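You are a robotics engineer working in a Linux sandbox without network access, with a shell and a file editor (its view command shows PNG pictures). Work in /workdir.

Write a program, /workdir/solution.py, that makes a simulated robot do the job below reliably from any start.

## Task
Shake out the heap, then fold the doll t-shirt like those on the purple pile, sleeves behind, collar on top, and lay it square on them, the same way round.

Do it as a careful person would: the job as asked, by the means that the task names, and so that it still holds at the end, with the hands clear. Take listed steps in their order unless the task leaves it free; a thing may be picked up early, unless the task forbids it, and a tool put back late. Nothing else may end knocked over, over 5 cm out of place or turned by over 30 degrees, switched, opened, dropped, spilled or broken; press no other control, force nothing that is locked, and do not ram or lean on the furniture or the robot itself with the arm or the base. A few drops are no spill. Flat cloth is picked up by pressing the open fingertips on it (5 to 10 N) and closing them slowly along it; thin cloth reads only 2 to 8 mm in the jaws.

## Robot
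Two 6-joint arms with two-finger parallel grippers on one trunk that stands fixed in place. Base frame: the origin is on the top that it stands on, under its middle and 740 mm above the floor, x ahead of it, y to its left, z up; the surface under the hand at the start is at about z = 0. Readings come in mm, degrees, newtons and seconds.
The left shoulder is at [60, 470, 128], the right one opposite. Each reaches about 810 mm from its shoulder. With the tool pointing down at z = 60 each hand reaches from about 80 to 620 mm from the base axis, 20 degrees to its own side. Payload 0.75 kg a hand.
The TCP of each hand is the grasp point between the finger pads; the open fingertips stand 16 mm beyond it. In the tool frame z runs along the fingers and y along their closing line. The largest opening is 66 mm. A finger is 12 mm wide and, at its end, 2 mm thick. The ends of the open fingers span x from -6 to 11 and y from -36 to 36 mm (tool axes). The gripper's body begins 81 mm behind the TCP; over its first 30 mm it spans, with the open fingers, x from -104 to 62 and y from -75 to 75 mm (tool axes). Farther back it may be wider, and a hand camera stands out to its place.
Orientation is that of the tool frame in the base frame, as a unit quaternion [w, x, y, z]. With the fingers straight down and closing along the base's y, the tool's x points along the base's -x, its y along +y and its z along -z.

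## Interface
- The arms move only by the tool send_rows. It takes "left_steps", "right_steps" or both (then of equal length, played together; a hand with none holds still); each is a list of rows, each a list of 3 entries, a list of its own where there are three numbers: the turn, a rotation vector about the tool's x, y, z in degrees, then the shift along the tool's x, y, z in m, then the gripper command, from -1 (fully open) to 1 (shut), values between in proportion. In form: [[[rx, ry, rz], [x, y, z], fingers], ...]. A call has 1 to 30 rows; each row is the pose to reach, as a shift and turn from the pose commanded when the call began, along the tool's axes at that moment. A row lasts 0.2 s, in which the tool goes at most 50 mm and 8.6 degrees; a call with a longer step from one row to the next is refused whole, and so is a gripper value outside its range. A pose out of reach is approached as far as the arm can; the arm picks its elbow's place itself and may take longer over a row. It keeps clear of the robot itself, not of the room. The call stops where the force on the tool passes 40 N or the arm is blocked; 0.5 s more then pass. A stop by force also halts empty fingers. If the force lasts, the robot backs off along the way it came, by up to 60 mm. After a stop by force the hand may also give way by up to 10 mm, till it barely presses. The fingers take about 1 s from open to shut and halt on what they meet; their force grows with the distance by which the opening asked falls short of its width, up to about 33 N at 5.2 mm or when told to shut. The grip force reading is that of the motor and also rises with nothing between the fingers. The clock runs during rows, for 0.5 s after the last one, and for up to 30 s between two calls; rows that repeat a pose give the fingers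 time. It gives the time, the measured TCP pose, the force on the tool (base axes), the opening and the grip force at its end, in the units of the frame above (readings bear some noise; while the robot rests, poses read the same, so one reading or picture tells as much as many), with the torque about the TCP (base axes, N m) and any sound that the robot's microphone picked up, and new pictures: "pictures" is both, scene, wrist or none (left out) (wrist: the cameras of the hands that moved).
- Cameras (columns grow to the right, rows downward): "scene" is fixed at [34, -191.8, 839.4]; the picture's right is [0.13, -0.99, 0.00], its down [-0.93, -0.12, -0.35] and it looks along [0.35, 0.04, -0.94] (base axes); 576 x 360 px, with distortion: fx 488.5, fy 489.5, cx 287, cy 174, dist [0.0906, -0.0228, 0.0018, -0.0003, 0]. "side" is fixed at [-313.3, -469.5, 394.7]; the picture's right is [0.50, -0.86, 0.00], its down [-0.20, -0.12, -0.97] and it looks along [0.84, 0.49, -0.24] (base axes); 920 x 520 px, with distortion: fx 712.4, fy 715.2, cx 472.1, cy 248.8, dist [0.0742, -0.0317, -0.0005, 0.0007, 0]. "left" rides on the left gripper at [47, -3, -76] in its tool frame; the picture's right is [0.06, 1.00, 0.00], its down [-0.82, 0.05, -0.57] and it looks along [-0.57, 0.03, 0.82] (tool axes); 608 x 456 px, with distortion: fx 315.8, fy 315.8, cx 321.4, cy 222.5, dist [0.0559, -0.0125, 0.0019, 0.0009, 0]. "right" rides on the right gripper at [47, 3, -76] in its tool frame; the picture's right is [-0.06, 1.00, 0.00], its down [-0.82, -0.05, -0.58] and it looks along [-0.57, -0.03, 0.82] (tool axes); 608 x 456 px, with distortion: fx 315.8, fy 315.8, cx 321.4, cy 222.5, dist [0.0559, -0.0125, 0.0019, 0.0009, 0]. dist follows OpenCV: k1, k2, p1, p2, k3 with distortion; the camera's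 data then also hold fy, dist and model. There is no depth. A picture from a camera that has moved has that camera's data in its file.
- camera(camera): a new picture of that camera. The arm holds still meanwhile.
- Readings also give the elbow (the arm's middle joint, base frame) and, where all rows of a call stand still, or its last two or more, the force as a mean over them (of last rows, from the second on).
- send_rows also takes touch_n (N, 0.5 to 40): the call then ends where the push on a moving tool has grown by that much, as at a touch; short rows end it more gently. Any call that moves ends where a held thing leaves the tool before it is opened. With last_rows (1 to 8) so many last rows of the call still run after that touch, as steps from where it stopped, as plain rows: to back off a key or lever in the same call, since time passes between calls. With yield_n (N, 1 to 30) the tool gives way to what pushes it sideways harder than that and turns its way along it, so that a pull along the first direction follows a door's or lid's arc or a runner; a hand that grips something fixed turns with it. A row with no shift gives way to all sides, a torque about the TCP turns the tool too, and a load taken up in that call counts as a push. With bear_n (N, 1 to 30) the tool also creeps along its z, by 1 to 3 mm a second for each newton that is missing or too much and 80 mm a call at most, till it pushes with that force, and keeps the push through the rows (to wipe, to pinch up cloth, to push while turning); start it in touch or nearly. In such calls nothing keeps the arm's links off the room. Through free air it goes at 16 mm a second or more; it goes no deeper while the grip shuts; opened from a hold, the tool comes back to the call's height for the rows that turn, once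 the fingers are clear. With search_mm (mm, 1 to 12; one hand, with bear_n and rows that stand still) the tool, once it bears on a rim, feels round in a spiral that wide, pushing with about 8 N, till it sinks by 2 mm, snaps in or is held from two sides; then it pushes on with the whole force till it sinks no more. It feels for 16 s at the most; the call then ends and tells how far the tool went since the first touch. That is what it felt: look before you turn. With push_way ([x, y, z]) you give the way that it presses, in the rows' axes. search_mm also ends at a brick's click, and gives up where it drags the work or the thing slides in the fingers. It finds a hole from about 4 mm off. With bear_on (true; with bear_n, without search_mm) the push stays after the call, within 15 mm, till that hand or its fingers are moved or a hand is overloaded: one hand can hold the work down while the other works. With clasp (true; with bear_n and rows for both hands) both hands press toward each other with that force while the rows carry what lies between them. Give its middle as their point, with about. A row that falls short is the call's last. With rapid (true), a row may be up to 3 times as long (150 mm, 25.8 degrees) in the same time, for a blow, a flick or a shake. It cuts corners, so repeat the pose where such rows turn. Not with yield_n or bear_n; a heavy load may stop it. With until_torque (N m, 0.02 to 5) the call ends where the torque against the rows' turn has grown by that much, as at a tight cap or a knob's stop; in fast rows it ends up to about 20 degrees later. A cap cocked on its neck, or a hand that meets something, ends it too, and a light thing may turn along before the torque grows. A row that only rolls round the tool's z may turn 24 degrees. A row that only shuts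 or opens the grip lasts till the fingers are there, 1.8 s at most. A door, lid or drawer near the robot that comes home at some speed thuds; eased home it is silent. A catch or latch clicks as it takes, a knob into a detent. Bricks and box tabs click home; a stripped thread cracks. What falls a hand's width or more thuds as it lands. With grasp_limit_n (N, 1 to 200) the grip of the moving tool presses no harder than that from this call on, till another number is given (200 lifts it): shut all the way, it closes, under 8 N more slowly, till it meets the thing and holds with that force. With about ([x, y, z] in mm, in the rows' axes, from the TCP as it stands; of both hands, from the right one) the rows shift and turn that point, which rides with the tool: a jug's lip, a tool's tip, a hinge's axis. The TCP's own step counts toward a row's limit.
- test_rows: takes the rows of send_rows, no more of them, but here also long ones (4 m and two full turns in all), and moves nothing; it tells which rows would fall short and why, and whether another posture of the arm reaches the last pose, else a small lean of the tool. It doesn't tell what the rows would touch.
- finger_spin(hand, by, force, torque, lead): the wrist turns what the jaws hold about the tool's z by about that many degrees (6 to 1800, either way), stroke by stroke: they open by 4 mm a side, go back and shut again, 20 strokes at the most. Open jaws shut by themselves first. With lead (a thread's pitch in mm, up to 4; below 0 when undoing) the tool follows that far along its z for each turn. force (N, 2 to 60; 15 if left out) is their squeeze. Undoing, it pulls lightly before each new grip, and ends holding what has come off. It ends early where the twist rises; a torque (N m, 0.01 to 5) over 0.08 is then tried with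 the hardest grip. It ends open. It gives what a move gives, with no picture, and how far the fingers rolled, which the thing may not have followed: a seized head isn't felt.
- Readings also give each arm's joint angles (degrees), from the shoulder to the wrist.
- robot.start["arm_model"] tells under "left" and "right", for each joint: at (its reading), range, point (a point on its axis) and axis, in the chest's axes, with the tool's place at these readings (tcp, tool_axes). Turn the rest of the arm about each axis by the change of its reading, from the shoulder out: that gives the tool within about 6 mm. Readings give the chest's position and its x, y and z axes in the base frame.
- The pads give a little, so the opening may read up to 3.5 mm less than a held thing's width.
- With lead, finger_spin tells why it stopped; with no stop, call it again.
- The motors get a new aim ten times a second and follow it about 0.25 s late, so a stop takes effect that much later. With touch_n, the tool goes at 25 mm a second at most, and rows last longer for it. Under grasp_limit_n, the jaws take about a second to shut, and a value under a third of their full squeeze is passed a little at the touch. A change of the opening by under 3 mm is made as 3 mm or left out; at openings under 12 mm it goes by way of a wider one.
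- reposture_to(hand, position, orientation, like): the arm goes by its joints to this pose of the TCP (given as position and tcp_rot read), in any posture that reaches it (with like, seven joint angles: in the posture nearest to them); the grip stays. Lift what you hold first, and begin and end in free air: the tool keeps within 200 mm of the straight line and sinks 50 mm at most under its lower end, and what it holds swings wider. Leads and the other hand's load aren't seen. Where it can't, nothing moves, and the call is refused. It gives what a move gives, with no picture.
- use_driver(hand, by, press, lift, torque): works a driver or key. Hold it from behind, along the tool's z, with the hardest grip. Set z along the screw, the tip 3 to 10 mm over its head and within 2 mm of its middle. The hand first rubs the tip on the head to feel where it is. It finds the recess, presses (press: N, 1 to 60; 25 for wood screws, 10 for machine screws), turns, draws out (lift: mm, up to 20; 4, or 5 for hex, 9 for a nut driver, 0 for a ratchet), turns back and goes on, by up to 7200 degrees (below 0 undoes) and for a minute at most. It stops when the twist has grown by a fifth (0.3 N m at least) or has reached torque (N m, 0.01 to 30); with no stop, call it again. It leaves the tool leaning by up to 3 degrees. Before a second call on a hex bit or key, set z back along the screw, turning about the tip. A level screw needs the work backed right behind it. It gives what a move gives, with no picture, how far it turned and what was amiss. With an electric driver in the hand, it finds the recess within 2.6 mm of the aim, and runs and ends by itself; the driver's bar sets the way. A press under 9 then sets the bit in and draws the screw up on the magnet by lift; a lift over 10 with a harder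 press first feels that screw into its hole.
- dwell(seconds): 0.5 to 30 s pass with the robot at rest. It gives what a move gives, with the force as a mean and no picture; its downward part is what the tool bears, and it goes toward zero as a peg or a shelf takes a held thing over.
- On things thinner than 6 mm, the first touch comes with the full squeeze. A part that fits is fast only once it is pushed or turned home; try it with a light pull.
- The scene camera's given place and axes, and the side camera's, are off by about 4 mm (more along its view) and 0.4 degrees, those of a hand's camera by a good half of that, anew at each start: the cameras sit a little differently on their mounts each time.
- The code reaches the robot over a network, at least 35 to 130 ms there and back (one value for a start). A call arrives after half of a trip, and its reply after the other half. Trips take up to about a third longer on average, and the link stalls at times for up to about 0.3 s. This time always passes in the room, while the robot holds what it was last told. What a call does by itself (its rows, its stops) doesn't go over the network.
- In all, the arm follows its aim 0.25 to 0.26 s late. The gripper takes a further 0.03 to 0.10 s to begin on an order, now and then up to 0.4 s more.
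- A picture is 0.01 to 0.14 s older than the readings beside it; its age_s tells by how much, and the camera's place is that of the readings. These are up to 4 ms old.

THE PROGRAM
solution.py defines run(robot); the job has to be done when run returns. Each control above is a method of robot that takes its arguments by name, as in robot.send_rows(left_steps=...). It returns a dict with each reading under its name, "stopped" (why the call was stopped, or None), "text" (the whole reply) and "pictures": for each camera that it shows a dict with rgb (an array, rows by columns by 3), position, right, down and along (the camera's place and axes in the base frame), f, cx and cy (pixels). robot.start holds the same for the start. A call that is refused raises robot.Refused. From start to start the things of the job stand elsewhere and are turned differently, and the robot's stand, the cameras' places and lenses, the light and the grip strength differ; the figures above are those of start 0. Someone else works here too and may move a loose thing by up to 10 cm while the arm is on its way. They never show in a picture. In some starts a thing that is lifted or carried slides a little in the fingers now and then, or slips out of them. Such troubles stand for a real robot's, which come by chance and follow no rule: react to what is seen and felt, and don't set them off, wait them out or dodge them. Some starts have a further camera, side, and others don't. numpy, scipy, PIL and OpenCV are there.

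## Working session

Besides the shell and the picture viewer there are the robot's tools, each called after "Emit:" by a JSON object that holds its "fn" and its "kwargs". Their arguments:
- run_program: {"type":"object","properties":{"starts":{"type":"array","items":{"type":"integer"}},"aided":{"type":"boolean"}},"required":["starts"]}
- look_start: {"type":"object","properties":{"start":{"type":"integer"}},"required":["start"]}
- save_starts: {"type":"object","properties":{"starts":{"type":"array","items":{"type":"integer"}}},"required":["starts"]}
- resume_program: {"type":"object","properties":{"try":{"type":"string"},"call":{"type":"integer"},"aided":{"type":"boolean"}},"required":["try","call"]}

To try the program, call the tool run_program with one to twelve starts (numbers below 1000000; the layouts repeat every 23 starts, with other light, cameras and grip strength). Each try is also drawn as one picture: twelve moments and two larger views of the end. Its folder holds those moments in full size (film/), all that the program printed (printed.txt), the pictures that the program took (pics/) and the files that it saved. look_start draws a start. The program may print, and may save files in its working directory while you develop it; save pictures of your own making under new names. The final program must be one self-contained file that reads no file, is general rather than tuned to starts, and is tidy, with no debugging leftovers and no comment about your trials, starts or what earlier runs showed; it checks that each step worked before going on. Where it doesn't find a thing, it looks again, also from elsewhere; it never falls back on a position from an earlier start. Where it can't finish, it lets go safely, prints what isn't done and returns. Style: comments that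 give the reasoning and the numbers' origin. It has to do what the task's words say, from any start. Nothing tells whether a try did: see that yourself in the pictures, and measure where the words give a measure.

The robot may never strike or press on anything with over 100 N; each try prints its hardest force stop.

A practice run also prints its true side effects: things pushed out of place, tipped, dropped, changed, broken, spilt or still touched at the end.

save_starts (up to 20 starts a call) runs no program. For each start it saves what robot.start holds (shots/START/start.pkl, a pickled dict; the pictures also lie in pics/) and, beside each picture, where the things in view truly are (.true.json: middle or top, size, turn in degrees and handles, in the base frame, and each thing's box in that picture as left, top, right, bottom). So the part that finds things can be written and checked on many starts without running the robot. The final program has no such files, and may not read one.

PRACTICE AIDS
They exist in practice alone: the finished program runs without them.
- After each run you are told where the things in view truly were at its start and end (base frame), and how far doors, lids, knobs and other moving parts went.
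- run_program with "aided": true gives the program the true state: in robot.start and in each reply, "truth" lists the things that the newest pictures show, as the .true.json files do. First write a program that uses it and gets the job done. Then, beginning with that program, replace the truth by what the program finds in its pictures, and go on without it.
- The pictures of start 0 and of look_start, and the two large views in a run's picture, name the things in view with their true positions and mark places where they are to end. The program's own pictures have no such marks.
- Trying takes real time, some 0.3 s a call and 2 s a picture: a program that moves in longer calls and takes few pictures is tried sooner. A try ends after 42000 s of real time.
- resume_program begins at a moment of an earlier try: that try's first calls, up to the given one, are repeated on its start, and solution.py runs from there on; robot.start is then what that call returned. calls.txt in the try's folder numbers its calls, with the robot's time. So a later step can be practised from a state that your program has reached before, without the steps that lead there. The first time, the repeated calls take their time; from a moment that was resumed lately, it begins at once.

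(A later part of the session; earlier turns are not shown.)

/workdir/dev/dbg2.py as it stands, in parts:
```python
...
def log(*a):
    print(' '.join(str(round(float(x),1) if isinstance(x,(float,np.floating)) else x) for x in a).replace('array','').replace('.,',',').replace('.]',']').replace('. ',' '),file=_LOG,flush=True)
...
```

```bash
cd /workdir; ls runs | tail -30; cat dev/mk.py; cat dev/dbg2.py; grep -n "fill\|LOOK\|lying" runs/046_start252/log.txt | cut -c1-260 | tail -30
```

```text
043_start232
043_start233
043_start234
043_start235
043_start236
043_start237
045_start134
045_start15
045_start152
045_start153
045_start159
045_start209
045_start224
045_start228
045_start232
045_start241
045_start25
045_start252
046_start134
046_start15
046_start153
046_start159
046_start205
046_start222
046_start228
046_start240
046_start241
046_start252
046_start255
046_start256
import sys,re,ast
s=open('/workdir/dev/main.py').read()
if sys.argv[1]=='dev': s=s.replace('#DEBUG\n',open('/workdir/dev/dbg2.py').read())
else: s=''.join(l for l in s.replace('\n#DEBUG\n','').splitlines(True) if not re.match(r'\s*(log|rep|snap|audit|note|truths)\(',l))
for extra in sys.argv[2:]: s+='\n\n'+open(f'/workdir/dev/{extra}.py').read()
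ast.parse(s); open('/workdir/solution.py','w').write(s); print(len(s.splitlines()),'lines')
np.set_printoptions(precision=0,suppress=True,linewidth=220)
_LOG=open('log.txt','w')
def log(*a):
    print(' '.join(str(round(float(x),1) if isinstance(x,(float,np.floating)) else x) for x in a).replace('array','').replace('.,',',').replace('.]',']').replace('. ',' '),file=_LOG,flush=True)
def things(A):
    T=A.reading.get('truth') or []
    return T.get('things',T) if isinstance(T,dict) else T
def truths(A,tag,rel=None):
    T=things(A)
    P=sorted([t for t in T if 'folded' in t['name']],key=lambda t:-t['centre'][2]); P=[Frame(t['centre'][:2],t['yaw']+90) for t in P]
    if tag==' rel':
        if rel is not None and P: log('  true rel',[rel.miss(p) for p in P])
        return
    for t in T:
        if 'purple' in t['name']:
            if tag=='LOOK': log(tag,'oc',np.array(t['own_corners']).astype(int).tolist(),'neck',np.array(t['neck']).astype(int).tolist(),'open',t['lies_open']*100,'top',t['top_z'])
            elif P:
                f=P[0]; L=lambda q:np.c_[f.local(np.array(q)[:,:2]),np.array(q)[:,2]].round().astype(int).tolist()
                log(tag,'pile',f.origin,f.angle,'lower',[f.miss(p) for p in P[1:]],'corners',L(t['corners']),'oc',L(t['own_corners']),'neck',L([t['neck']]),'centre',L([t['centre']]),'top',t['top_z'],{k:v for k,v in t.items() if k not in('name','centre','corners','top_z','own_corners','neck','box')})
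            else: log(tag,t)
def rep(A,tag,hands=('left','right')):
    s=f"{tag} t={A.reading['time']:.1f}"
    for h in hands:
        p=A.measured(h).tip; s+=f" | {h[0]} {p.round().astype(int)} e={(p-A.pose[h].tip).round().astype(int)} w={A.width(h)}"
    log(s)
def snap(A,cam='side'):
    if cam in A.robot.start['pictures']: A.picture(cam)
def note(reply):
    for l in reply['text'].split('\n'):
        if l.strip() and not l.startswith(('time','left_','right_','chest','pictures','left joints','right joints','stops so')): log('   TEXT',l[:60],np.array(reply.get('right_contact_force',0)),np.array(reply.get('right_position',0)))
def audit(A,rows):
    n=len(next(iter(rows.values())))
    P=[{h:rows[h][k] if h in rows else A.pose[h] for h in HANDS} for k in range(n)]
    c=[clearance(p['left'],p['right']) for p in P]; k=int(np.argmin(c))
    if c[k]<20: log('   NEAR',c[k],P[k]['left'].tip,P[k]['right'].tip)
    for h in rows:
        for name,f,lim in (('STRAIN',lambda p:strain(h,p),3),('ROOM',lambda p:-room(h,p),-2),('ROLL',lambda p:abs(wrist_angles(h,p)[1]),155)):
            p=max(rows[h],key=f)
            if f(p)>lim: log('   '+name,h,f(p),p.tip,p.yaw,p.lean)
PILES=[(313,-485,22),(398,-467,-22),(263,-432,6),(301,-444,8),(339,-481,-14),(325,-430,-2),(392,-432,-15),(437,-415,38),(375,-488,-17),(410,-411,29),(377,-479,-22),(390,-464,-21),(347,-470,11),(430,-455,25),(405,-473,-30),(336,-401,6),(386,-427,-27),(312,-421,-8),(418,-426,10),(444,-480,28),(371,-375,-20),(393,-377,-19),(307,-406,24)]
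3:LOOK oc [[256, -156, 2], [309, -160, 21], [400, -213, 3], [342, -5, 1]] neck [412, -164, 8] open 26.0 top 62.0
10:LOOK oc [[179, -69, 4], [427, -138, 5], [509, -42, 31], [155, 71, 1]] neck [369, 73, 2] open 57.0 top 36.0
11: fill [434 -96] [ -4 -10] 1.0
12:lying [369  82] 75.0 1.6 | [ 300 -105] 75.0 1.7 | 69.7 199.9
14:LOOK oc [[128, -209, 2], [374, -290, 5], [517, -78, 17], [150, 57, 3]] neck [366, 68, 2] open 98.0 top 19.0
15: fill [425  46] [4 8] 1.0
16:lying [373  76] 69.7 1.6 | [ 250 -252] 72.7 2.2 | 69.4 350.2
23:LOOK oc [[150, -222, 3], [300, -270, 1], [344, -25, 1], [170, 45, 4]] neck [388, 51, 2] open 77.0 top 19.0
24: fill [429  39] [6 6] 1.0
25:lying [386  63] 75.4 1.8 | [ 271 -266] 70.4 2.6 | 70.8 349.0
32:LOOK oc [[238, -259, 3], [298, -276, 1], [334, -28, 1], [366, -20, 6]] neck [362, 52, 2] open 55.0 top 25.0
33: fill [443  28] [4 4] 0.9
34:lying [368  63] 73.8 2.2 | [ 258 -266] 72.8 4.0 | 71.6 347.4
36:LOOK oc [[327, -115, 2], [357, -178, 1], [567, -39, 1], [595, -58, 8]] neck [645, -6, 2] open 56.0 top 22.0
37: fill [656  12] [32 14] 0.7
38:lying [614   4] 28.0 1.9 | [ 334 -136] 24.0 4.5 | 26.6 312.8
40:LOOK oc [[365, -96, 2], [391, -170, 1], [610, -50, 1], [636, -71, 9]] neck [687, -30, 2] open 55.0 top 22.0
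41: fill [656  12] [22  8] 0.6
42:lying [670  23] 48.0 3.0 | [ 371 -118] 18.0 4.5 | 25.3 330.1
66:LOOK oc [[365, -96, 2], [392, -170, 1], [610, -50, 1], [635, -71, 9]] neck [687, -30, 2] open 55.0 top 22.0
67: fill [670  23] [32 12] 0.6
68:lying [671 -24] 20.3 3.5 | [ 341 -167] 34.3 3.7 | 23.3 359.5
```

```bash
cd /workdir; ls runs/046_start252 runs/046_start252/pics | head -150 | tr '\n' ' '; echo; cat dev/seen.py; cat dev/pics.py
```

```text
runs/046_start252: calls.txt film film.png log.txt pics printed.txt solution.py  runs/046_start252/pics: 000_left.json 000_left.png 000_right.json 000_right.png 000_scene.json 000_scene.png 000_side.json 000_side.png 002_scene.json 002_scene.png 004_scene.json 004_scene.png 006_left.json 006_left.png 007_right.json 007_right.png 024_scene.json 024_scene.png 026_right.json 026_right.png 033_scene.json 033_scene.png 035_left.json 035_left.png 039_left.json 039_left.png 040_right.json 040_right.png 054_scene.json 054_scene.png 056_left.json 056_left.png 060_left.json 060_left.png 061_right.json 061_right.png 074_scene.json 074_scene.png 076_left.json 076_left.png 083_scene.json 083_scene.png 085_left.json 085_left.png 092_scene.json 092_scene.png 094_left.json 094_left.png 096_side.json 096_side.png 098_scene.json 098_scene.png 106_scene.json 106_scene.png 115_scene.json 115_scene.png 117_right.json 117_right.png 122_left.json 122_left.png 127_scene.json 127_scene.png 129_left.json 129_left.png 132_right.json 132_right.png 138_left.json 138_left.png 139_right.json 139_right.png 145_left.json 145_left.png 146_right.json 146_right.png 153_left.json 153_left.png 154_right.json 154_right.png 159_left.json 159_left.png 165_side.json 165_side.png 168_side.json 168_side.png 170_scene.json 170_scene.png 172_side.json 172_side.png 175_scene.json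 175_scene.png 176_side.json 176_side.png 180_scene.json 180_scene.png 181_side.json 181_side.png 187_scene.json 187_scene.png 189_right.json 189_right.png 196_scene.json 196_scene.png 198_right.json 198_right.png 205_scene.json 205_scene.png 207_right.json 207_right.png 209_right.json 209_right.png 216_scene.json 216_scene.png 218_right.json 218_right.png 220_right.json 220_right.png 222_right.json 222_right.png 224_right.json 224_right.png 230_scene.json 230_scene.png 232_right.json 232_right.png 239_scene.json 239_scene.png 241_right.json 241_right.png 247_scene.json 247_scene.png 249_right.json 249_right.png 251_right.json 251_right.png 253_right.json 253_right.png 255_right.json 255_right.png 261_scene.json 261_scene.png 
"""seen.py : for each saved start, how much of pile / spread shirt / runway / stage the scene camera has in its picture"""
import sys,glob; sys.path.insert(0,'/workdir/dev')
from fake import *
F=S['Frame']
for n in sorted(int(d.split('/')[-1]) for d in glob.glob('/workdir/shots/*')):
    st=pickle.load(open(f'/workdir/shots/{n}/start.pkl','rb')); pic=st['pictures']['scene']; P=S['PILES'][n%23]
    def part(mask,z):
        pts=S['GRID'][mask]; u,v=S['project'](pic,np.c_[pts,np.full(len(pts),z)]); h,w=pic['rgb'].shape[:2]
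        return ((u>=0)&(v>=0)&(u<w)&(v<h)).mean()
    r=[part(S['footprint'](F(P[:2],P[2]),0),33.),part(shape(S['SPREAD'],FULL),5.),part(shape(S['RUNWAY'],[(0,75),(0,-75),(-338,-75),(-338,75)]),5.),part(S['footprint'](S['RUNWAY'].moved(-452),10),60.)]
    if min(r)<0.97 and n>=int(sys.argv[1]): print(n,np.round(np.array(r)*100),np.round(pic['position']),pic['rgb'].shape,round(pic['f']))
"""pics.py cols run:start:name ... : raw pictures side by side"""
import sys,cv2,numpy as np
sys.path.insert(0,'/workdir/dev'); from mont import mont
ims=[];lab=[]
for a in sys.argv[2:]:
    r,s,n=a.split(':'); im=cv2.imread(f'/workdir/runs/{r}_start{s}/pics/{n}.png'); ims.append(cv2.resize(im,(500,int(500*im.shape[0]/im.shape[1])))); lab.append(s+' '+n)
h=max(i.shape[0] for i in ims); ims=[np.pad(i,((0,h-i.shape[0]),(0,0),(0,0))) for i in ims]
cv2.imwrite('/workdir/view/a.png',mont(ims,int(sys.argv[1]),1,lab))
```

```bash
cd /workdir; python3 dev/pics.py 3 046:252:083_scene 046:252:085_left 046:252:094_left 046:252:127_scene 046:252:129_left 046:241:000_scene; python3 dev/seen.py 0 | cut -c1-100; sed -n 1,40p dev/fake.py | cut -c1-220
```

```text
9 [ 76. 100. 100. 100.] [  86.  110. 1049.] (360, 576, 3) 488
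15 [  8. 100.  80. 100.] [ 349. -224.  837.] (360, 576, 3) 488
17 [ 91. 100. 100. 100.] [ 166.   -5. 1096.] (360, 576, 3) 441
24 [ 96. 100. 100. 100.] [ -7. -98. 994.] (360, 576, 3) 488
25 [100.  86.  89. 100.] [254. -61. 889.] (360, 576, 3) 488
121 [100. 100.  95. 100.] [ 156.  182. 1064.] (360, 576, 3) 488
134 [ 39. 100. 100. 100.] [ 147.   66. 1052.] (360, 576, 3) 488
138 [ 86. 100. 100. 100.] [   8.   24. 1012.] (360, 576, 3) 488
152 [ 22. 100. 100. 100.] [ 129.   98. 1052.] (360, 576, 3) 488
153 [100. 100.  73. 100.] [171. -99. 857.] (360, 576, 3) 488
159 [100. 100.  59. 100.] [364. -92. 865.] (360, 576, 3) 488
241 [ 61. 100. 100.  91.] [ 176.  -52. 1041.] (360, 576, 3) 485
252 [100.  92.  29. 100.] [ 464. -165.  827.] (360, 576, 3) 488
255 [100. 100.  96. 100.] [ 142. -240.  866.] (360, 576, 3) 488
256 [100. 100.  94. 100.] [ 114. -121.  858.] (360, 576, 3) 488
"""Kinematic dry run with synthetic pictures: checks code paths, reach and clearances."""
import sys,pickle,os,time,numpy as np,cv2
from scipy.spatial.transform import Rotation as Rot
os.chdir('/tmp'); src=open('/workdir/solution.py').read(); S={}; exec(compile(src,'solution.py','exec'),S)
class Fake:
    class Refused(Exception): pass
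    def __init__(s,n):
        s.start=pickle.load(open(f'/workdir/shots/{n}/start.pkl','rb')); s.r={k:v for k,v in s.start.items() if k!='truth'}; s.t=0; s.c={h:np.array(s.r[h+'_position']) for h in ('left','right')}
    def send_rows(s,**k):
        for h in ('left','right'):
            rows=k.get(h+'_steps')
            if not rows: continue
            assert len(rows)<=30
            w,x,y,z=s.r[h+'_tcp_rot']; R=Rot.from_quat([x,y,z,w]); p=s.c[h]; lp,lR=p,R; m=3 if k.get('rapid') else 1
            for rv,d,g in rows:
                q=p+R.apply(np.array(d)*1000); Q=R*Rot.from_rotvec(np.radians(rv))
                assert np.linalg.norm(q-lp)<=50*m and np.degrees((lR.inv()*Q).magnitude())<=8.6*m,(h,np.linalg.norm(q-lp),np.degrees((lR.inv()*Q).magnitude()))
                lp,lR=q,Q
            tz=(lp+16*lR.apply([0,0,1]))[2]
            if 'bear_n' in k: w=R.apply(k['push_way']); lp=lp-w*(tz+5)/w[2]; tz=-5
            s.c[h]=lp; lp=lp+[0,0,max(0,2-tz)]
            x,y,z,w=lR.as_quat(); s.r[h+'_position']=lp.tolist(); s.r[h+'_tcp_rot']=[w,x,y,z]; s.r[h+'_grip_width']=max(6,33*(1-g)); n=len(rows)
        s.t+=.2*n+.6
        return dict(s.r,stopped=None,text='',time=s.t)
    def camera(s,camera): return dict(s.r,time=s.t,pictures={camera:s.start['pictures'].get(camera)})
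def shape(frame,pts):
    m=np.zeros(S['GRID'].shape[:2],np.uint8); P=(frame.place(pts)-S['ORIGIN'])/S['CELL']
    cv2.fillPoly(m,[P[:,::-1].round().astype(np.int32)],1); return m>0
half=[(-9,18),(0,41),(-33,105),(-75,203),(-146,176),(-135,128),(-338,128)]
FULL=S['mirrored'](half)+half
```

View /workdir/view/a.png

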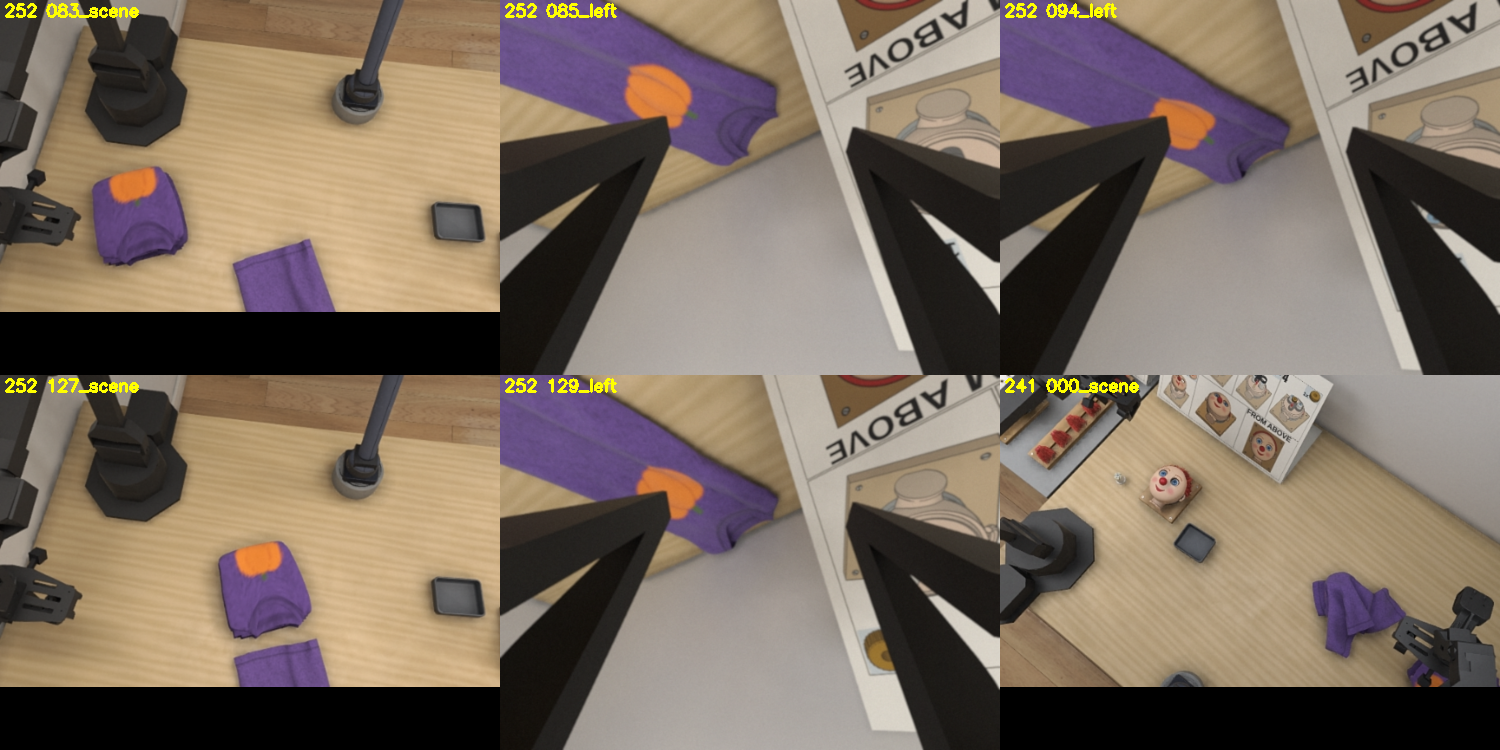

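```bash
cd /workdir; cat dev/endv.py; python3 dev/endv.py 046 134,159,153,15,228,205,222,255,256,240 0.6 5
```

```text
"""endv.py run starts res cols : the last scene picture in the true top pile shirt's axes (aided dev log), else the seen frame"""
import sys,glob,re
sys.path.insert(0,'/workdir/dev')
from geo import *; from mont import mont
from fake import S
num=lambda s:[float(x) for x in re.findall(r'-?\d+\.?\d*',s)]
run=sys.argv[1]; res=float(sys.argv[3]); cols=int(sys.argv[4]); ims=[];lab=[]
for s in sys.argv[2].split(','):
    d=f'/workdir/runs/{run}_start{s}'; sc=sorted(glob.glob(d+'/pics/*_scene.png')); L=open(d+'/log.txt').read().split('\n')
    p=num(([l for l in L if l.startswith('END pile')] or [l for l in L if l.startswith('PILE [')])[-1]); F=S['Frame'](p[:2],p[2])
    pic=load_pic(sc[-1]); a,b=np.meshgrid(np.arange(118,-118,-res),np.arange(120,-120,-res),indexing='ij')
    uv=project(pic,np.dstack([F.place(np.stack([a,b],-1)),np.full(a.shape,50.)])).astype(np.float32)
    im=cv2.remap(pic['rgb'],uv[...,0],uv[...,1],cv2.INTER_CUBIC)[:,:,::-1]; im=(255*(im/255.)**.7).astype(np.uint8).copy()
    for y in (-81,81): im[::5,int((120-y)/res)]=(0,255,0)
    for x in (-89,89): im[int((118-x)/res),::5]=(0,255,0)
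    ims.append(im); lab.append(s)
cv2.imwrite('/workdir/view/a.png',mont(ims,cols,1,lab))
```

View /workdir/view/a.png

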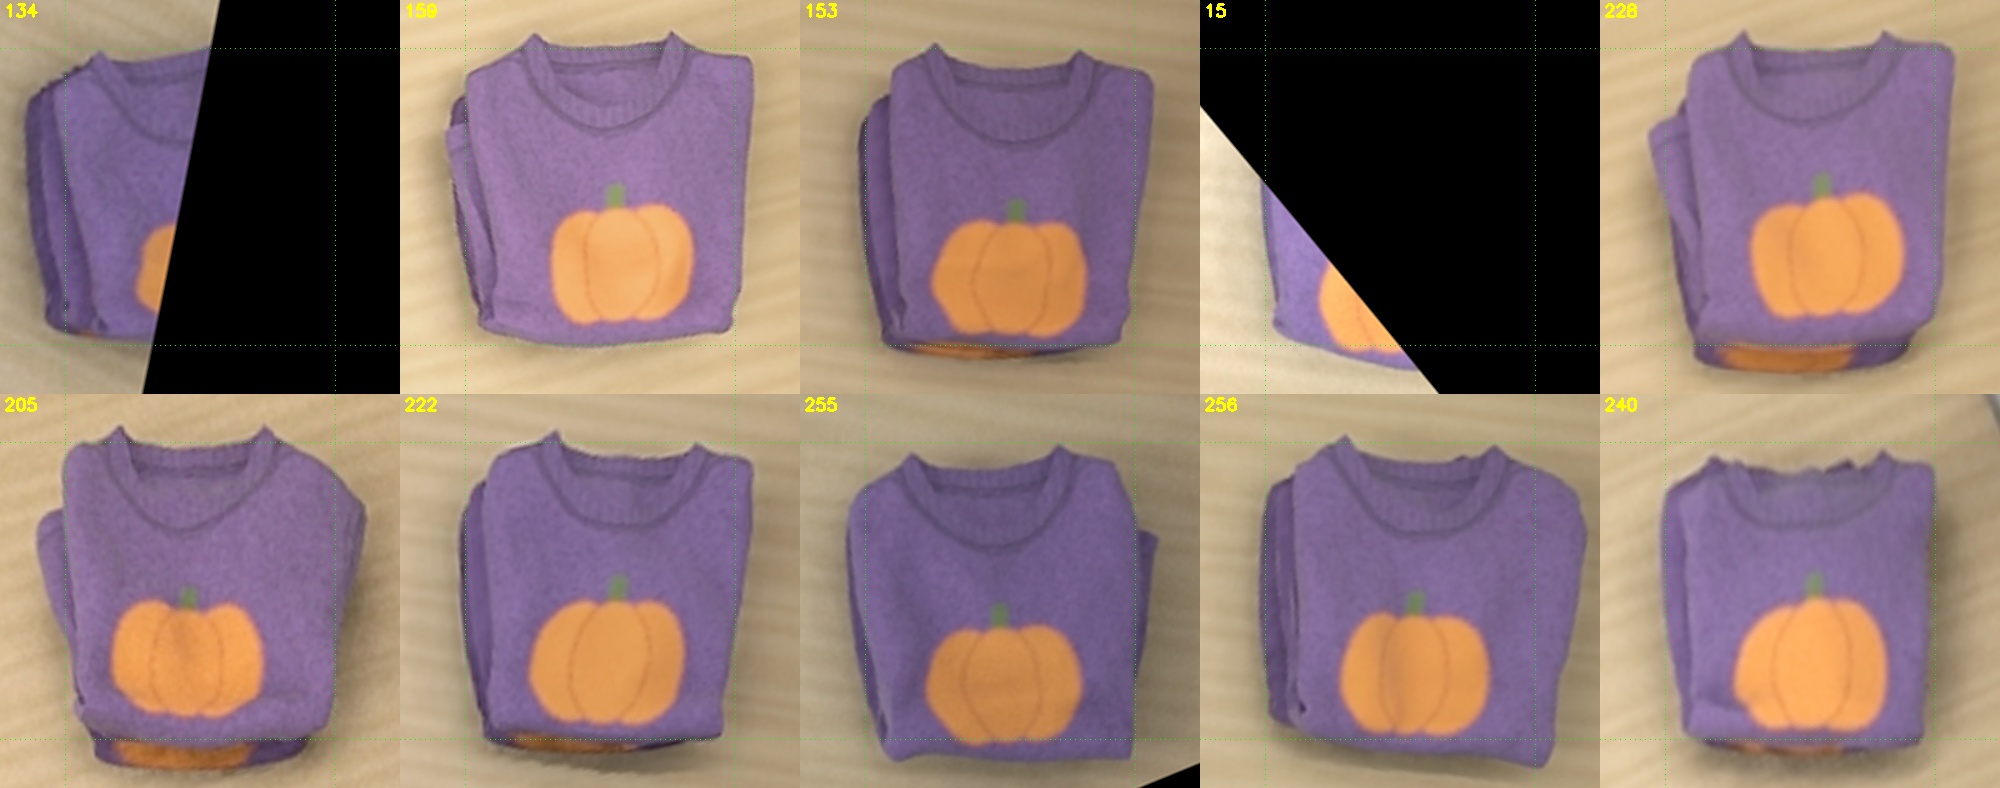

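```bash
cd /workdir; for s in 134 159 153 15 228 205 222 255 256 240; do echo "== $s"; grep -E "^(STEER|TOP|OVER|SLID| band)" runs/046_start$s/log.txt | cut -c1-150; grep -E "^(END)" runs/046_start$s/log.txt | cut -c1-330; done; cat dev/topu.py
```

```text
== 134
 band -70.6 70.6 grips [ 2 42] [ -3 -49] mid -6.7 z 13.2 7.6 closed [([-1, 37]), ([ -1, -47])]
STEER [102   0  -1] 2.4 -0.1
TOP [95 -2  1] 3.0 [-95 -99] [90 82] in [ 230 -191] 28.0
OVER -10.3
TOP [95  7  3] 2.1 [-94 -94] [93 82] in [ 230 -191] 28.0
SLID 10.8
END pile [ 446 -462] 23.0 lower [([1, 3, 0])] corners [[-86, 57, 60], [-86, -80, 59], [73, -93, 50], [63, 82, 51]] oc [[65, 28, 46], [54, -59, 48], [40, 9, 46], [32, -41, 52]] neck [[84, 9, 42]] centre [[-10, -11, 51]] top 72.0 {'lies_open': 0.3}
== 159
 band -67.8 67.8 grips [ 2 36] [ -5 -46] mid -0.3 z 16.3 8.8 closed [([-6, 32]), ([ -3, -44])]
STEER [101 -26  -6] 2.7 6.6
TOP [89 -7  1] 3.2 [-95 -94] [89 85] in [ 267 -191] 22.2
OVER -10.0
TOP [92 -9  0] 3.5 [-95 -90] [89 87] in [ 266 -192] 22.2
SLID 1.0
END pile [ 379 -372] -17.0 lower [([  4, -10,   1])] corners [[-83, -73, 60], [78, -92, 52], [72, 79, 50], [-78, 71, 53]] oc [[52, 53, 46], [51, -24, 48], [39, -37, 50], [42, -29, 59]] neck [[91, -11, 40]] centre [[-6, -6, 52]] top 74.0 {'lies_open': 0.32}
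== 153
 band -65.1 65.1 grips [ 3 38] [ -1 -47] mid -5.7 z 16.1 6.6 closed [([-5, 34]), ([  0, -46])]
STEER [110   2   1] 3.1 -0.6
TOP [84 -0 -1] 1.9 [-93 -82] [83 80] in [ 253 -197] 27.7
OVER 0.2
SLID 0.0
END pile [ 331 -398] 4.0 lower [([ 1, -0,  0])] corners [[-81, 66, 60], [-84, -64, 61], [72, -83, 59], [79, 72, 55]] oc [[70, 11, 48], [64, -27, 49], [35, 32, 49], [25, -18, 51]] neck [[84, -2, 44]] centre [[-5, -3, 53]] top 72.0 {'lies_open': 0.27}
== 15
 band -71.6 71.6 grips [ 4 42] [ -3 -49] mid -16.6 z 16.9 6.4 closed [([-3, 37]), ([ -2, -48])]
STEER [105 -15  -7] 2.1 3.7
TOP [90  2 -2] 2.8 [-93 -86] [91 78] in [ 232 -199] 25.5
OVER 3.1
SLID 4.0
END pile [ 334 -383] 5.0 lower [([0, 1, 0])] corners [[-72, 74, 51], [-93, -59, 66], [72, -76, 53], [74, 73, 53]] oc [[67, 23, 47], [50, -43, 45], [17, 53, 50], [16, -33, 53]] neck [[80, -10, 42]] centre [[-13, 2, 53]] top 76.0 {'lies_open': 0.28}
== 228
 band -64.2 64.2 grips [ 2 37] [ -1 -47] mid -5.7 z 16.4 8.8 closed [([-7, 32]), ([  1, -44])]
STEER [102 -26  -5] 3.5 6.6
TOP [ 89 -14  -3] 2.0 [-95 -89] [88 88] in [ 244 -200] 20.1
OVER -22.6
TOP [92  6  5] 1.8 [-94 -78] [91 94] in [ 245 -200] 20.1
SLID 0.0
END pile [ 385 -375] -21.0 lower [([ 0, -9,  1])] corners [[-76, -70, 63], [80, -84, 55], [79, 71, 47], [-82, 68, 59]] oc [[53, 64, 46], [51, -3, 49], [45, 28, 47], [22, -35, 53]] neck [[92, -4, 41]] centre [[-7, -1, 52]] top 76.0 {'lies_open': 0.3}
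== 205
 band -70.3 70.3 grips [ 5 38] [ -3 -48] mid -2.6 z 16.2 8.0 closed [([ 1, 34]), ([  0, -46])]
STEER [105   0   0] 3.5 -0.0
TOP [91 -1 -3] 2.2 [-95 -98] [92 97] in [ 238 -203] 22.9
OVER -8.0
TOP [92  8  0] 2.1 [-95 -92] [92 98] in [ 238 -203] 22.9
SLID 4.0
END pile [ 404 -365] -21.0 lower [([-2, -6,  1])] corners [[-87, -73, 61], [55, -100, 37], [79, 78, 53], [-86, 71, 67]] oc [[56, 62, 45], [46, -33, 50], [48, -24, 50], [28, -39, 54]] neck [[87, 5, 43]] centre [[-10, -1, 52]] top 78.0 {'lies_open': 0.33}
== 222
 band -66.3 66.3 grips [ 6 35] [ -2 -46] mid 0.6 z 16.1 6.5 closed [([-2, 30]), ([ -1, -46])]
STEER [101  -7  -8] 3.9 1.6
TOP [ 87 -23  -9] 2.0 [-93 -94] [91 81] in [ 232 -204] 29.6
OVER -18.5
TOP [89 -9 -4] 2.0 [-92 -82] [87 80] in [ 234 -203] 29.6
SLID 3.4
END pile [ 337 -394] 6.0 lower [([1, 2, 0])] corners [[-85, 66, 50], [-93, -64, 58], [67, -82, 64], [75, 67, 48]] oc [[56, 3, 51], [49, -41, 49], [-1, -24, 65], [13, 5, 49]] neck [[80, -13, 43]] centre [[-14, -6, 53]] top 74.0 {'lies_open': 0.28}
== 255
 band -76.6 76.6 grips [ 1 46] [ -2 -56] mid 0.8 z 10.3 2.7 closed [([-5, 42]), ([ -1, -55])]
STEER [98 19  7] 2.4 -4.8
TOP [88  3  1] 2.2 [-95 -93] [87 90] in [ 217 -185] 18.2
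OVER -5.0
SLID 8.4
END pile [ 289 -431] 6.0 lower [([ 1, 10,  1])] corners [[-98, 70, 55], [-100, -76, 53], [75, -65, 62], [64, 83, 45]] oc [[51, 32, 49], [39, -69, 51], [17, 25, 48], [19, -20, 50]] neck [[77, 5, 42]] centre [[-18, 2, 52]] top 73.0 {'lies_open': 0.31}
== 256
 band -76.4 76.4 grips [ 5 47] [ -3 -57] mid -6.0 z 3.5 -1.3 closed [([ 9, 45]), ([ -0, -54])]
STEER [101  20   4] 3.0 -5.0
TOP [96  3 -3] 1.7 [-95 -92] [97 82] in [ 251 -191] 24.1
OVER -2.7
SLID 16.9
END pile [ 316 -440] 4.0 lower [([ 1,  4, -5])] corners [[-86, 71, 52], [-109, -71, 52], [56, -83, 58], [71, 74, 48]] oc [[59, 28, 52], [33, -59, 50], [16, -16, 45], [7, -36, 51]] neck [[76, 0, 42]] centre [[-18, -4, 52]] top 73.0 {'lies_open': 0.3}
== 240
 band -67.3 67.3 grips [ 6 36] [ -1 -45] mid 1.1 z 5.2 13.3 closed [([11, 34]), ([  2, -43])]
STEER [ 94 -13  -1] 2.9 3.3
TOP [77 -3  0] 3.4 [-95 -80] [77 81] in [ 238 -193] 29.3
OVER -2.5
SLID 4.8
END pile [ 383 -462] -26.0 lower [([  6, -14,   0])] corners [[-92, -79, 42], [61, -84, 54], [46, 67, 46], [-90, 65, 44]] oc [[43, 4, 45], [51, -24, 49], [0, 25, 45], [2, -25, 61]] neck [[69, -13, 46]] centre [[-24, -12, 55]] top 83.0 {'lies_open': 0.27}
"""topu.py run starts res cols [first|last|both|all] : packet after laying/squaring, in the pile's axes (dev log, unaided)"""
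import sys,glob,re
sys.path.insert(0,'/workdir/dev')
from geo import *; from mont import mont
from fake import S
run=sys.argv[1]; res=float(sys.argv[3]); cols=int(sys.argv[4]); mode=sys.argv[5]; ims=[];lab=[]
for s in sys.argv[2].split(','):
    d=f'/workdir/runs/{run}_start{s}'; sc=sorted(glob.glob(d+'/pics/*_scene.png'))
    L=open(d+'/log.txt').read().split('\n'); k=[i for i,l in enumerate(L) if l.startswith('TOP')]
    if not k: continue
    n=sum(1 for l in L[k[0]:] if l.startswith('  plan')); i=len(sc)-1-n-2
    idx=list(range(i-len(k)+1,i+1))
    for q in {'first':[0],'last':[-1],'both':[0,-1],'all':range(len(k))}[mode]:
        p=[float(x) for x in re.findall(r'-?\d+\.?\d*',L[k[q]].split(' in ')[1])]; F=S['Frame'](p[:2],p[2])
        pic=load_pic(sc[idx[q]]); a,b=np.meshgrid(np.arange(118,-118,-res),np.arange(120,-120,-res),indexing='ij')
        uv=project(pic,np.dstack([F.place(np.stack([a,b],-1)),np.full(a.shape,54.)])).astype(np.float32)
        im=cv2.remap(pic['rgb'],uv[...,0],uv[...,1],cv2.INTER_CUBIC)[:,:,::-1]; im=(255*(im/255.)**.7).astype(np.uint8).copy()
        for y in (-81,81): im[::5,int((120-y)/res)]=(0,255,0)
        for x in (-89,89): im[int((118-x)/res),::5]=(0,255,0)
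        ims.append(im); lab.append(s)
cv2.imwrite('/workdir/view/a.png',mont(ims,cols,1,lab))
```

```bash
cd /workdir; python3 dev/topu.py 046 159,153,15,228,205,222,255,256,240,134 0.7 5 all
```

```text
(no output)
```

View /workdir/view/a.png

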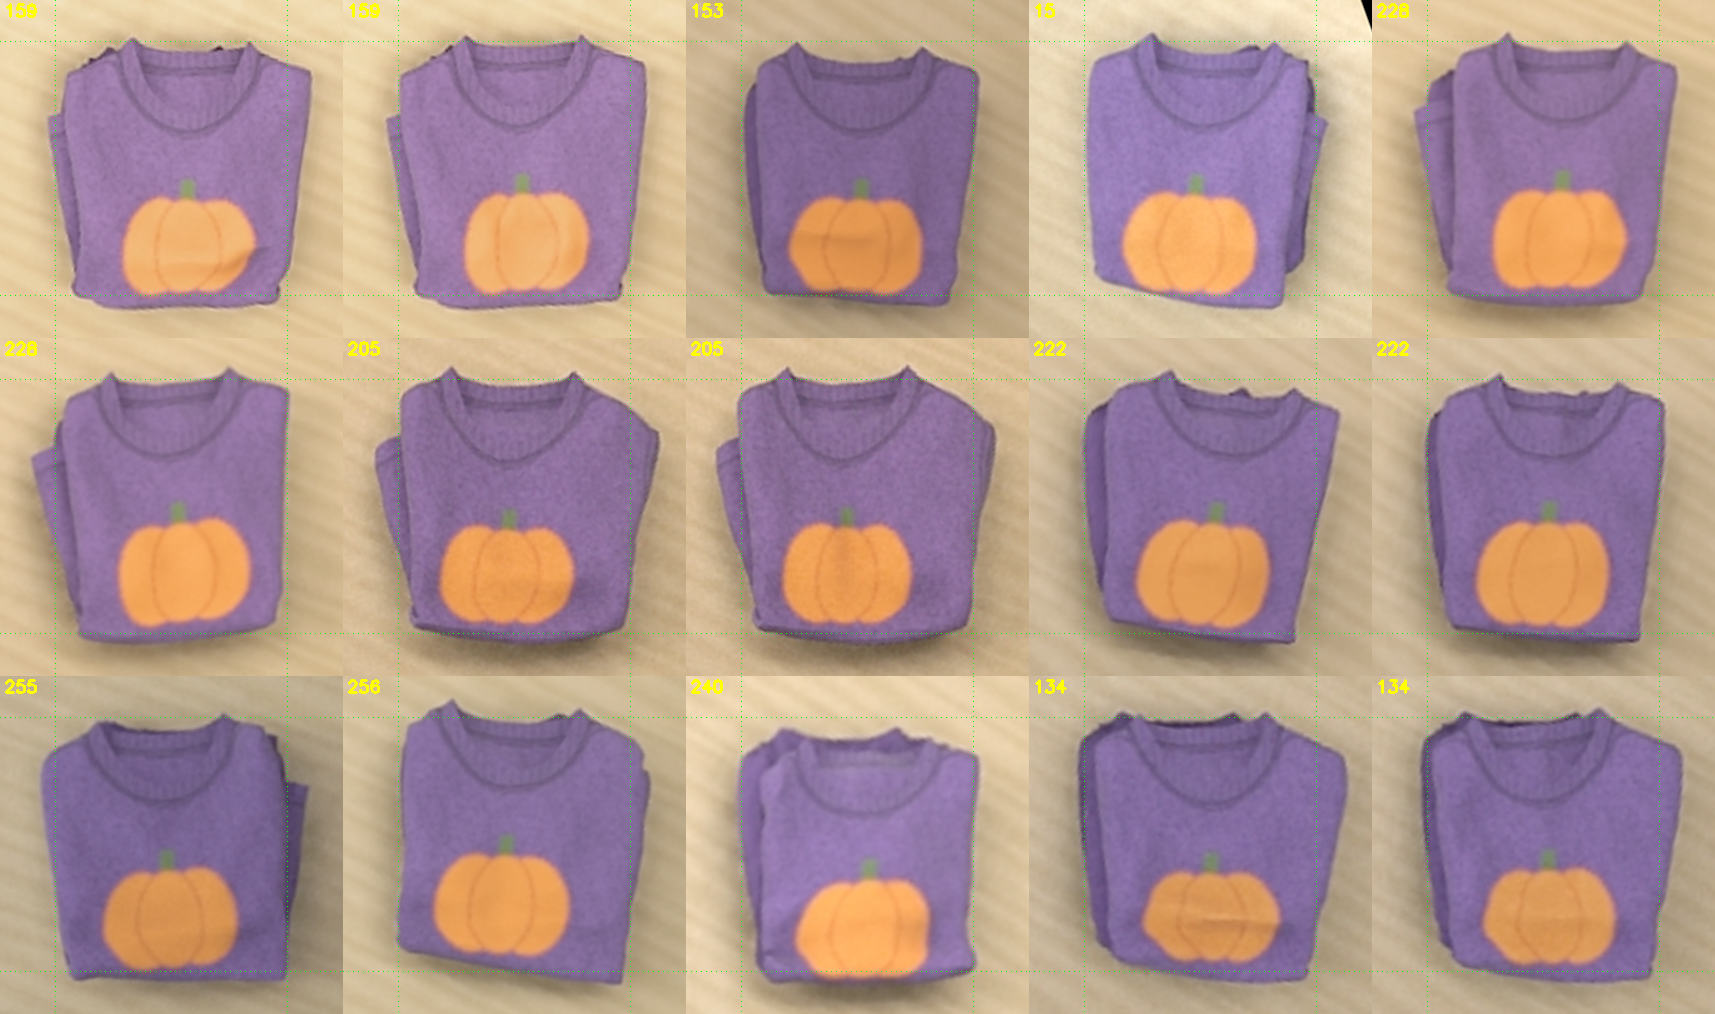

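```bash
cd /workdir; cat dev/flare.py; cat > dev/unroll.py <<'E'
"""unroll.py runs : true hem corners (lateral) before the halving and as laid"""
import sys,glob,re,ast,numpy as np
num=lambda s:[float(x) for x in re.findall(r'-?\d+\.?\d*',s)]
for run in sys.argv[1:]:
    rows=[]
    for d in sorted(glob.glob(f'/workdir/runs/{run}_start*')):
        try: L=open(d+'/log.txt').read().split('\n')
        except: continue
        k=[i for i,l in enumerate(L) if l.startswith('LAID pile')]
        if not k: continue
        look=[l for l in L[:k[0]] if l.startswith('LOOK oc')][-1]; ly=[l for l in L[:k[0]] if l.startswith('lying')][-1]
        oc=np.array(ast.literal_eval(look.split('oc ')[1].split(' neck')[0]))[:,:2]; neck=np.array(ast.literal_eval(look.split('neck ')[1].split(' open')[0]))[:2]
        a=np.radians(num(ly.split('|')[2])[0]); left=np.array([-np.sin(a),np.cos(a)])
        g0=(oc[0]-oc[1])@left
        o=np.array(ast.literal_eval(L[k[0]].split(' oc ')[1].split(' neck')[0])); n=np.array(ast.literal_eval(L[k[0]].split(' neck ')[1].split(' centre')[0]))[0]
        rows.append((int(d.split('start')[1]),g0,o[0,1]-o[1,1],o[0,1]-n[1],o[1,1]-n[1],o[0,0],o[1,0]))
    r=np.array(rows); print(run,'gap before %.0f±%.0f after %.0f±%.0f | left %.0f±%.0f right %.0f±%.0f'%(r[:,1].mean(),r[:,1].std(),r[:,2].mean(),r[:,2].std(),r[:,3].mean(),r[:,3].std(),r[:,4].mean(),r[:,4].std()))
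    print('   ',' '.join('%d:%.0f>%.0f(%.0f,%.0f)'%tuple(x[:5]) for x in r))
E
python3 dev/unroll.py 038 039 040 041 042 045 046
```

```text
"""flare.py run... : widths of the strip and of the packet made from it (truth)"""
import sys,glob,re
sys.path.insert(0,'/workdir/dev')
from geo import *
from fake import S
F=S['Frame']; n=lambda s:[float(x) for x in re.findall(r'-?\d+\.?\d*',s)]
for run in sys.argv[1:]:
  for d in sorted(glob.glob(f'/workdir/runs/{run}_start*')):
    L=open(d+'/log.txt').read().split('\n'); sc=sorted(glob.glob(d+'/pics/*_scene.png'))
    if not any(l.startswith('LAID') for l in L): continue
    k=[i for i,l in enumerate(L) if l.startswith('lying')][-1]
    ly=n(L[k]); sh=F(ly[:2],ly[8]); pic=load_pic(sc[sum(1 for l in L[:k+1] if l.startswith(('LOOK','PILE')))])
    v=S['View'](pic,5.); loc=sh.local(S['GRID']); m=v.cloth&(np.abs(loc[...,1])<125)&(loc[...,0]<20)&(loc[...,0]>-350); e=sh.local(S['outline'](S['blobs'](m,3000)[0]))
    w=[int(np.ptp(e[np.abs(e[:,0]-a)<6,1])+2) if (np.abs(e[:,0]-a)<6).any() else 0 for a in (-32,-182,-310)]
    oc=[l for l in L[:k] if l.startswith('LOOK')][-1]; h0=sh.local(np.array(eval(oc[oc.index('oc')+3:oc.index(' neck')]))[:2,:2])[:,1]
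    l=[l for l in L if l.startswith('LAID')][0]
    if "{'name'" in l:
        t=eval(l[l.index('{'):]); m=[j for j,x in enumerate(L) if x.startswith('MID')][-1]; p=n(L[max(j for j in range(m) if L[j].startswith('PILE'))]); P=F(p[:2],p[2])
        c,h,neck=(P.local(np.array(q)[:,:2]) for q in (t['corners'],t['own_corners'][:2],[t['neck']])); top=t['top_z']
    else:
        c,h,neck=(np.array(eval(l[l.index(a)+len(a):l.index(b)]))[:,:2] for a,b in (('corners ',' oc'),(' oc ',' neck'),(' neck ',' centre'))); h=h[:2]; top=n(l[l.index('top'):])[0]
    c=np.array(sorted(c.tolist(),key=lambda q:(q[0]>0,q[1]))); fy=c[:2,1].mean(); ang=np.degrees(np.arctan2(c[0,0]-c[1,0],c[1,1]-c[0,1]))
    var=[x for x in L if x.startswith(('VAR','RIDGE'))]; g=[n(x) for x in L if x.startswith(' band')][-1]; we=[re.findall(r'w=([\d.]+)',x) for x in L if x.startswith('dragged')][-1]
    print(d.split('start')[1],var[0][4:] if var else '',f'strip {w} fold w {c[1,1]-c[0,1]:.0f} at ({c[:2,0].mean():.0f},{fy:.0f}) {ang:.0f}deg | sh {c[3,1]-fy:.0f} {c[2,1]-fy:.0f} neck ({neck[0,0]:.0f},{neck[0,1]-fy:.0f}) | hem +{h[0,1]-fy-h0[0]:.0f} {h[1,1]-fy-h0[1]:.0f} a {h[0,0]:.0f} {h[1,0]:.0f} | top {top:.0f} w',*we)Traceback (most recent call last):
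  File "/workdir/dev/unroll.py", line 17, in <module>
    r=np.array(rows); print(run,'gap before %.0f±%.0f after %.0f±%.0f | left %.0f±%.0f right %.0f±%.0f'%(r[:,1].mean(),r[:,1].std(),r[:,2].mean(),r[:,2].std(),r[:,3].mean(),r[:,3].std(),r[:,4].mean(),r[:,4].std()))
                                                                                                         ~^^^^^
IndexError: too many indices for array: array is 1-dimensional, but 2 were indexed
```

```bash
cd /workdir; sed -i "s/    r=np.array(rows); print/    if not rows: continue\n    r=np.array(rows); print/" dev/unroll.py; python3 dev/unroll.py 038 039 040 041 042 045 046; grep -h "^LAID" runs/039_start13/log.txt | head -1 | cut -c1-400; grep -n "^CREASE\|^RIDGE\|go(station\|CREASE_" dev/main_03[89].py dev/main_04[0-4].py | cut -c1-170
```

```text
LAID {'name': 'purple doll t-shirt', 'centre': [238.0, -208.0, 54.0], 'corners': [[148.0, -196.0, 68.0], [220.0, -294.0, 46.0], [357.0, -223.0, 50.0], [261.0, -105.0, 46.0]], 'top_z': 81.0, 'own_corners': [[258.0, -126.0, 45.0], [295.0, -173.0, 49.0], [246.0, -147.0, 50.0], [280.0, -216.0, 53.0]], 'lies_open': 0.28, 'neck': [320.0, -164.0, 42.0]}
dev/main_038.py:458:CREASE_TOP, CREASE_HEM = 76.0, 72.0
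dev/main_038.py:505:    left, right = (side * (HALF_WIDTH if side in open_sides else CREASE_HEM) for side in (1, -1))
dev/main_038.py:765:    spots = {'left': (-42.0, side * CREASE_TOP), 'right': (18.0 - shirt.length, side * CREASE_HEM)}
dev/main_038.py:974:RIDGE = 104.0  # draws the hem up over the pile's edge rather than against it; higher, the sleeves would drop out
dev/main_038.py:1044:    go(station(0.22, 0.8 * RIDGE))
dev/main_038.py:1045:    go(station(0.45, RIDGE))
dev/main_038.py:1047:    go(station(0.75, RIDGE))
dev/main_038.py:1058:    go(station(0.86, 0.8 * RIDGE, 8.0), station(0.94, 60.0, 8.0))
dev/main_038.py:1059:    go(station(1.0, 55.0, 8.0))
dev/main_038.py:1087:    left, right = (end if end > 87.0 else min(end, side * middle + CREASE_TOP) for end, side in zip(ends, (1, -1)))
dev/main_039.py:458:CREASE_TOP, CREASE_HEM = 76.0, 69.0
dev/main_039.py:505:    left, right = (side * (HALF_WIDTH if side in open_sides else CREASE_HEM) for side in (1, -1))
dev/main_039.py:768:    spots = {'left': (-42.0, side * CREASE_TOP), 'right': (18.0 - shirt.length, side * CREASE_HEM)}
dev/main_039.py:977:RIDGE = 104.0  # draws the hem up over the pile's edge rather than against it; higher, the sleeves would drop out
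dev/main_039.py:1046:    go(station(0.22, 0.9 * RIDGE))
dev/main_039.py:1047:    go(station(0.45, RIDGE))
dev/main_039.py:1049:    go(station(0.75, RIDGE))
dev/main_039.py:1060:    go(station(0.86, 66.0, 8.0), station(0.94, 58.0, 8.0))
dev/main_039.py:1067:    go(station(1.0, 55.0, 8.0, swing))
dev/main_039.py:1095:    left, right = (end if end > 87.0 else min(end, side * middle + CREASE_TOP) for end, side in zip(ends, (1, -1)))
dev/main_040.py:455:CREASE_TOP, CREASE_HEM = 76.0, 69.0
dev/main_040.py:502:    left, right = (side * (HALF_WIDTH if side in open_sides else CREASE_HEM) for side in (1, -1))
dev/main_040.py:770:    spots = {'left': (-42.0, side * CREASE_TOP), 'right': (18.0 - shirt.length, side * CREASE_HEM)}
dev/main_040.py:981:RIDGE = 90.0
dev/main_040.py:1052:    go(station(0.22, 0.9 * RIDGE))
dev/main_040.py:1053:    go(station(0.45, RIDGE))
dev/main_040.py:1055:    go(station(0.75, RIDGE))
dev/main_040.py:1066:    go(station(0.86, 80.0, 8.0), station(0.94, 66.0, 8.0))
dev/main_040.py:1073:    go(station(1.0, 56.0, 8.0, swing))
dev/main_040.py:1109:    left, right = (end if end > 87.0 else min(end, side * middle + CREASE_TOP) for end, side in zip(ends, (1, -1)))
dev/main_041.py:458:CREASE_TOP, CREASE_HEM = 76.0, 69.0
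dev/main_041.py:505:    left, right = (side * (HALF_WIDTH if side in open_sides else CREASE_HEM) for side in (1, -1))
dev/main_041.py:781:    spots = {'left': (-42.0, side * CREASE_TOP), 'right': (18.0 - shirt.length, side * CREASE_HEM)}
dev/main_041.py:1061:    go(station(0.22, 81.0))
dev/main_041.py:1062:    go(station(0.45, 90.0))
dev/main_041.py:1064:    go(station(0.62, 100.0))
dev/main_041.py:1065:    go(station(0.78, 106.0))
dev/main_041.py:1067:    go(station(0.87, 94.0, 4.0), station(0.94, 70.0, 8.0))
dev/main_041.py:1079:    go(station(1.0, 56.0, 8.0, swing, slid))
dev/main_041.py:1114:    left, right = (end if end > 87.0 else min(end, side * middle + CREASE_TOP) for end, side in zip(ends, (1, -1)))
dev/main_042.py:503:CREASE_TOP, CREASE_HEM = 76.0, 70.0
dev/main_042.py:569:    left, right = (side * (HALF_WIDTH if side in open_sides else CREASE_HEM) for side in (1, -1))
dev/main_042.py:877:    spots = frame.place([(-42.0, side * (CREASE_TOP - narrower)), (18.0 - shirt.length, side * CREASE_HEM)])
dev/main_042.py:1179:    go(station(0.22, 81.0))
dev/main_042.py:1180:    go(station(0.45, 90.0))
dev/main_042.py:1182:    go(station(0.62, 100.0))
dev/main_042.py:1183:    go(station(0.78, 106.0))
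dev/main_042.py:1185:    go(station(0.87, 94.0, 4.0), station(0.94, 70.0, 8.0))
dev/main_042.py:1198:    go(station(1.0, 56.0, 8.0, swing, slid))
dev/main_042.py:1236:    left, right = (end if end > 87.0 else min(end, side * middle + CREASE_TOP) for end, side in zip(ends, (1, -1)))
dev/main_043.py:504:CREASES = {-1: (73.0, 72.0), 1: (76.0, 67.0)}
dev/main_043.py:1182:    go(station(0.22, 81.0))
dev/main_043.py:1183:    go(station(0.45, 90.0))
dev/main_043.py:1185:    go(station(0.62, 100.0))
dev/main_043.py:1186:    go(station(0.78, 106.0))
dev/main_043.py:1188:    go(station(0.87, 94.0, 4.0), station(0.94, 70.0, 8.0))
dev/main_043.py:1201:    go(station(1.0, 56.0, 8.0, swing, slid))
dev/main_044.py:504:CREASES = {-1: (73.0, 72.0), 1: (76.0, 67.0)}
dev/main_044.py:1183:    go(station(0.22, 81.0))
dev/main_044.py:1184:    go(station(0.45, 90.0))
dev/main_044.py:1186:    go(station(0.62, 100.0))
dev/main_044.py:1187:    go(station(0.78, 106.0))
dev/main_044.py:1189:    go(station(0.87, 94.0, 4.0), station(0.94, 70.0, 8.0))
dev/main_044.py:1202:    go(station(1.0, 56.0, 8.0, swing, slid))
```

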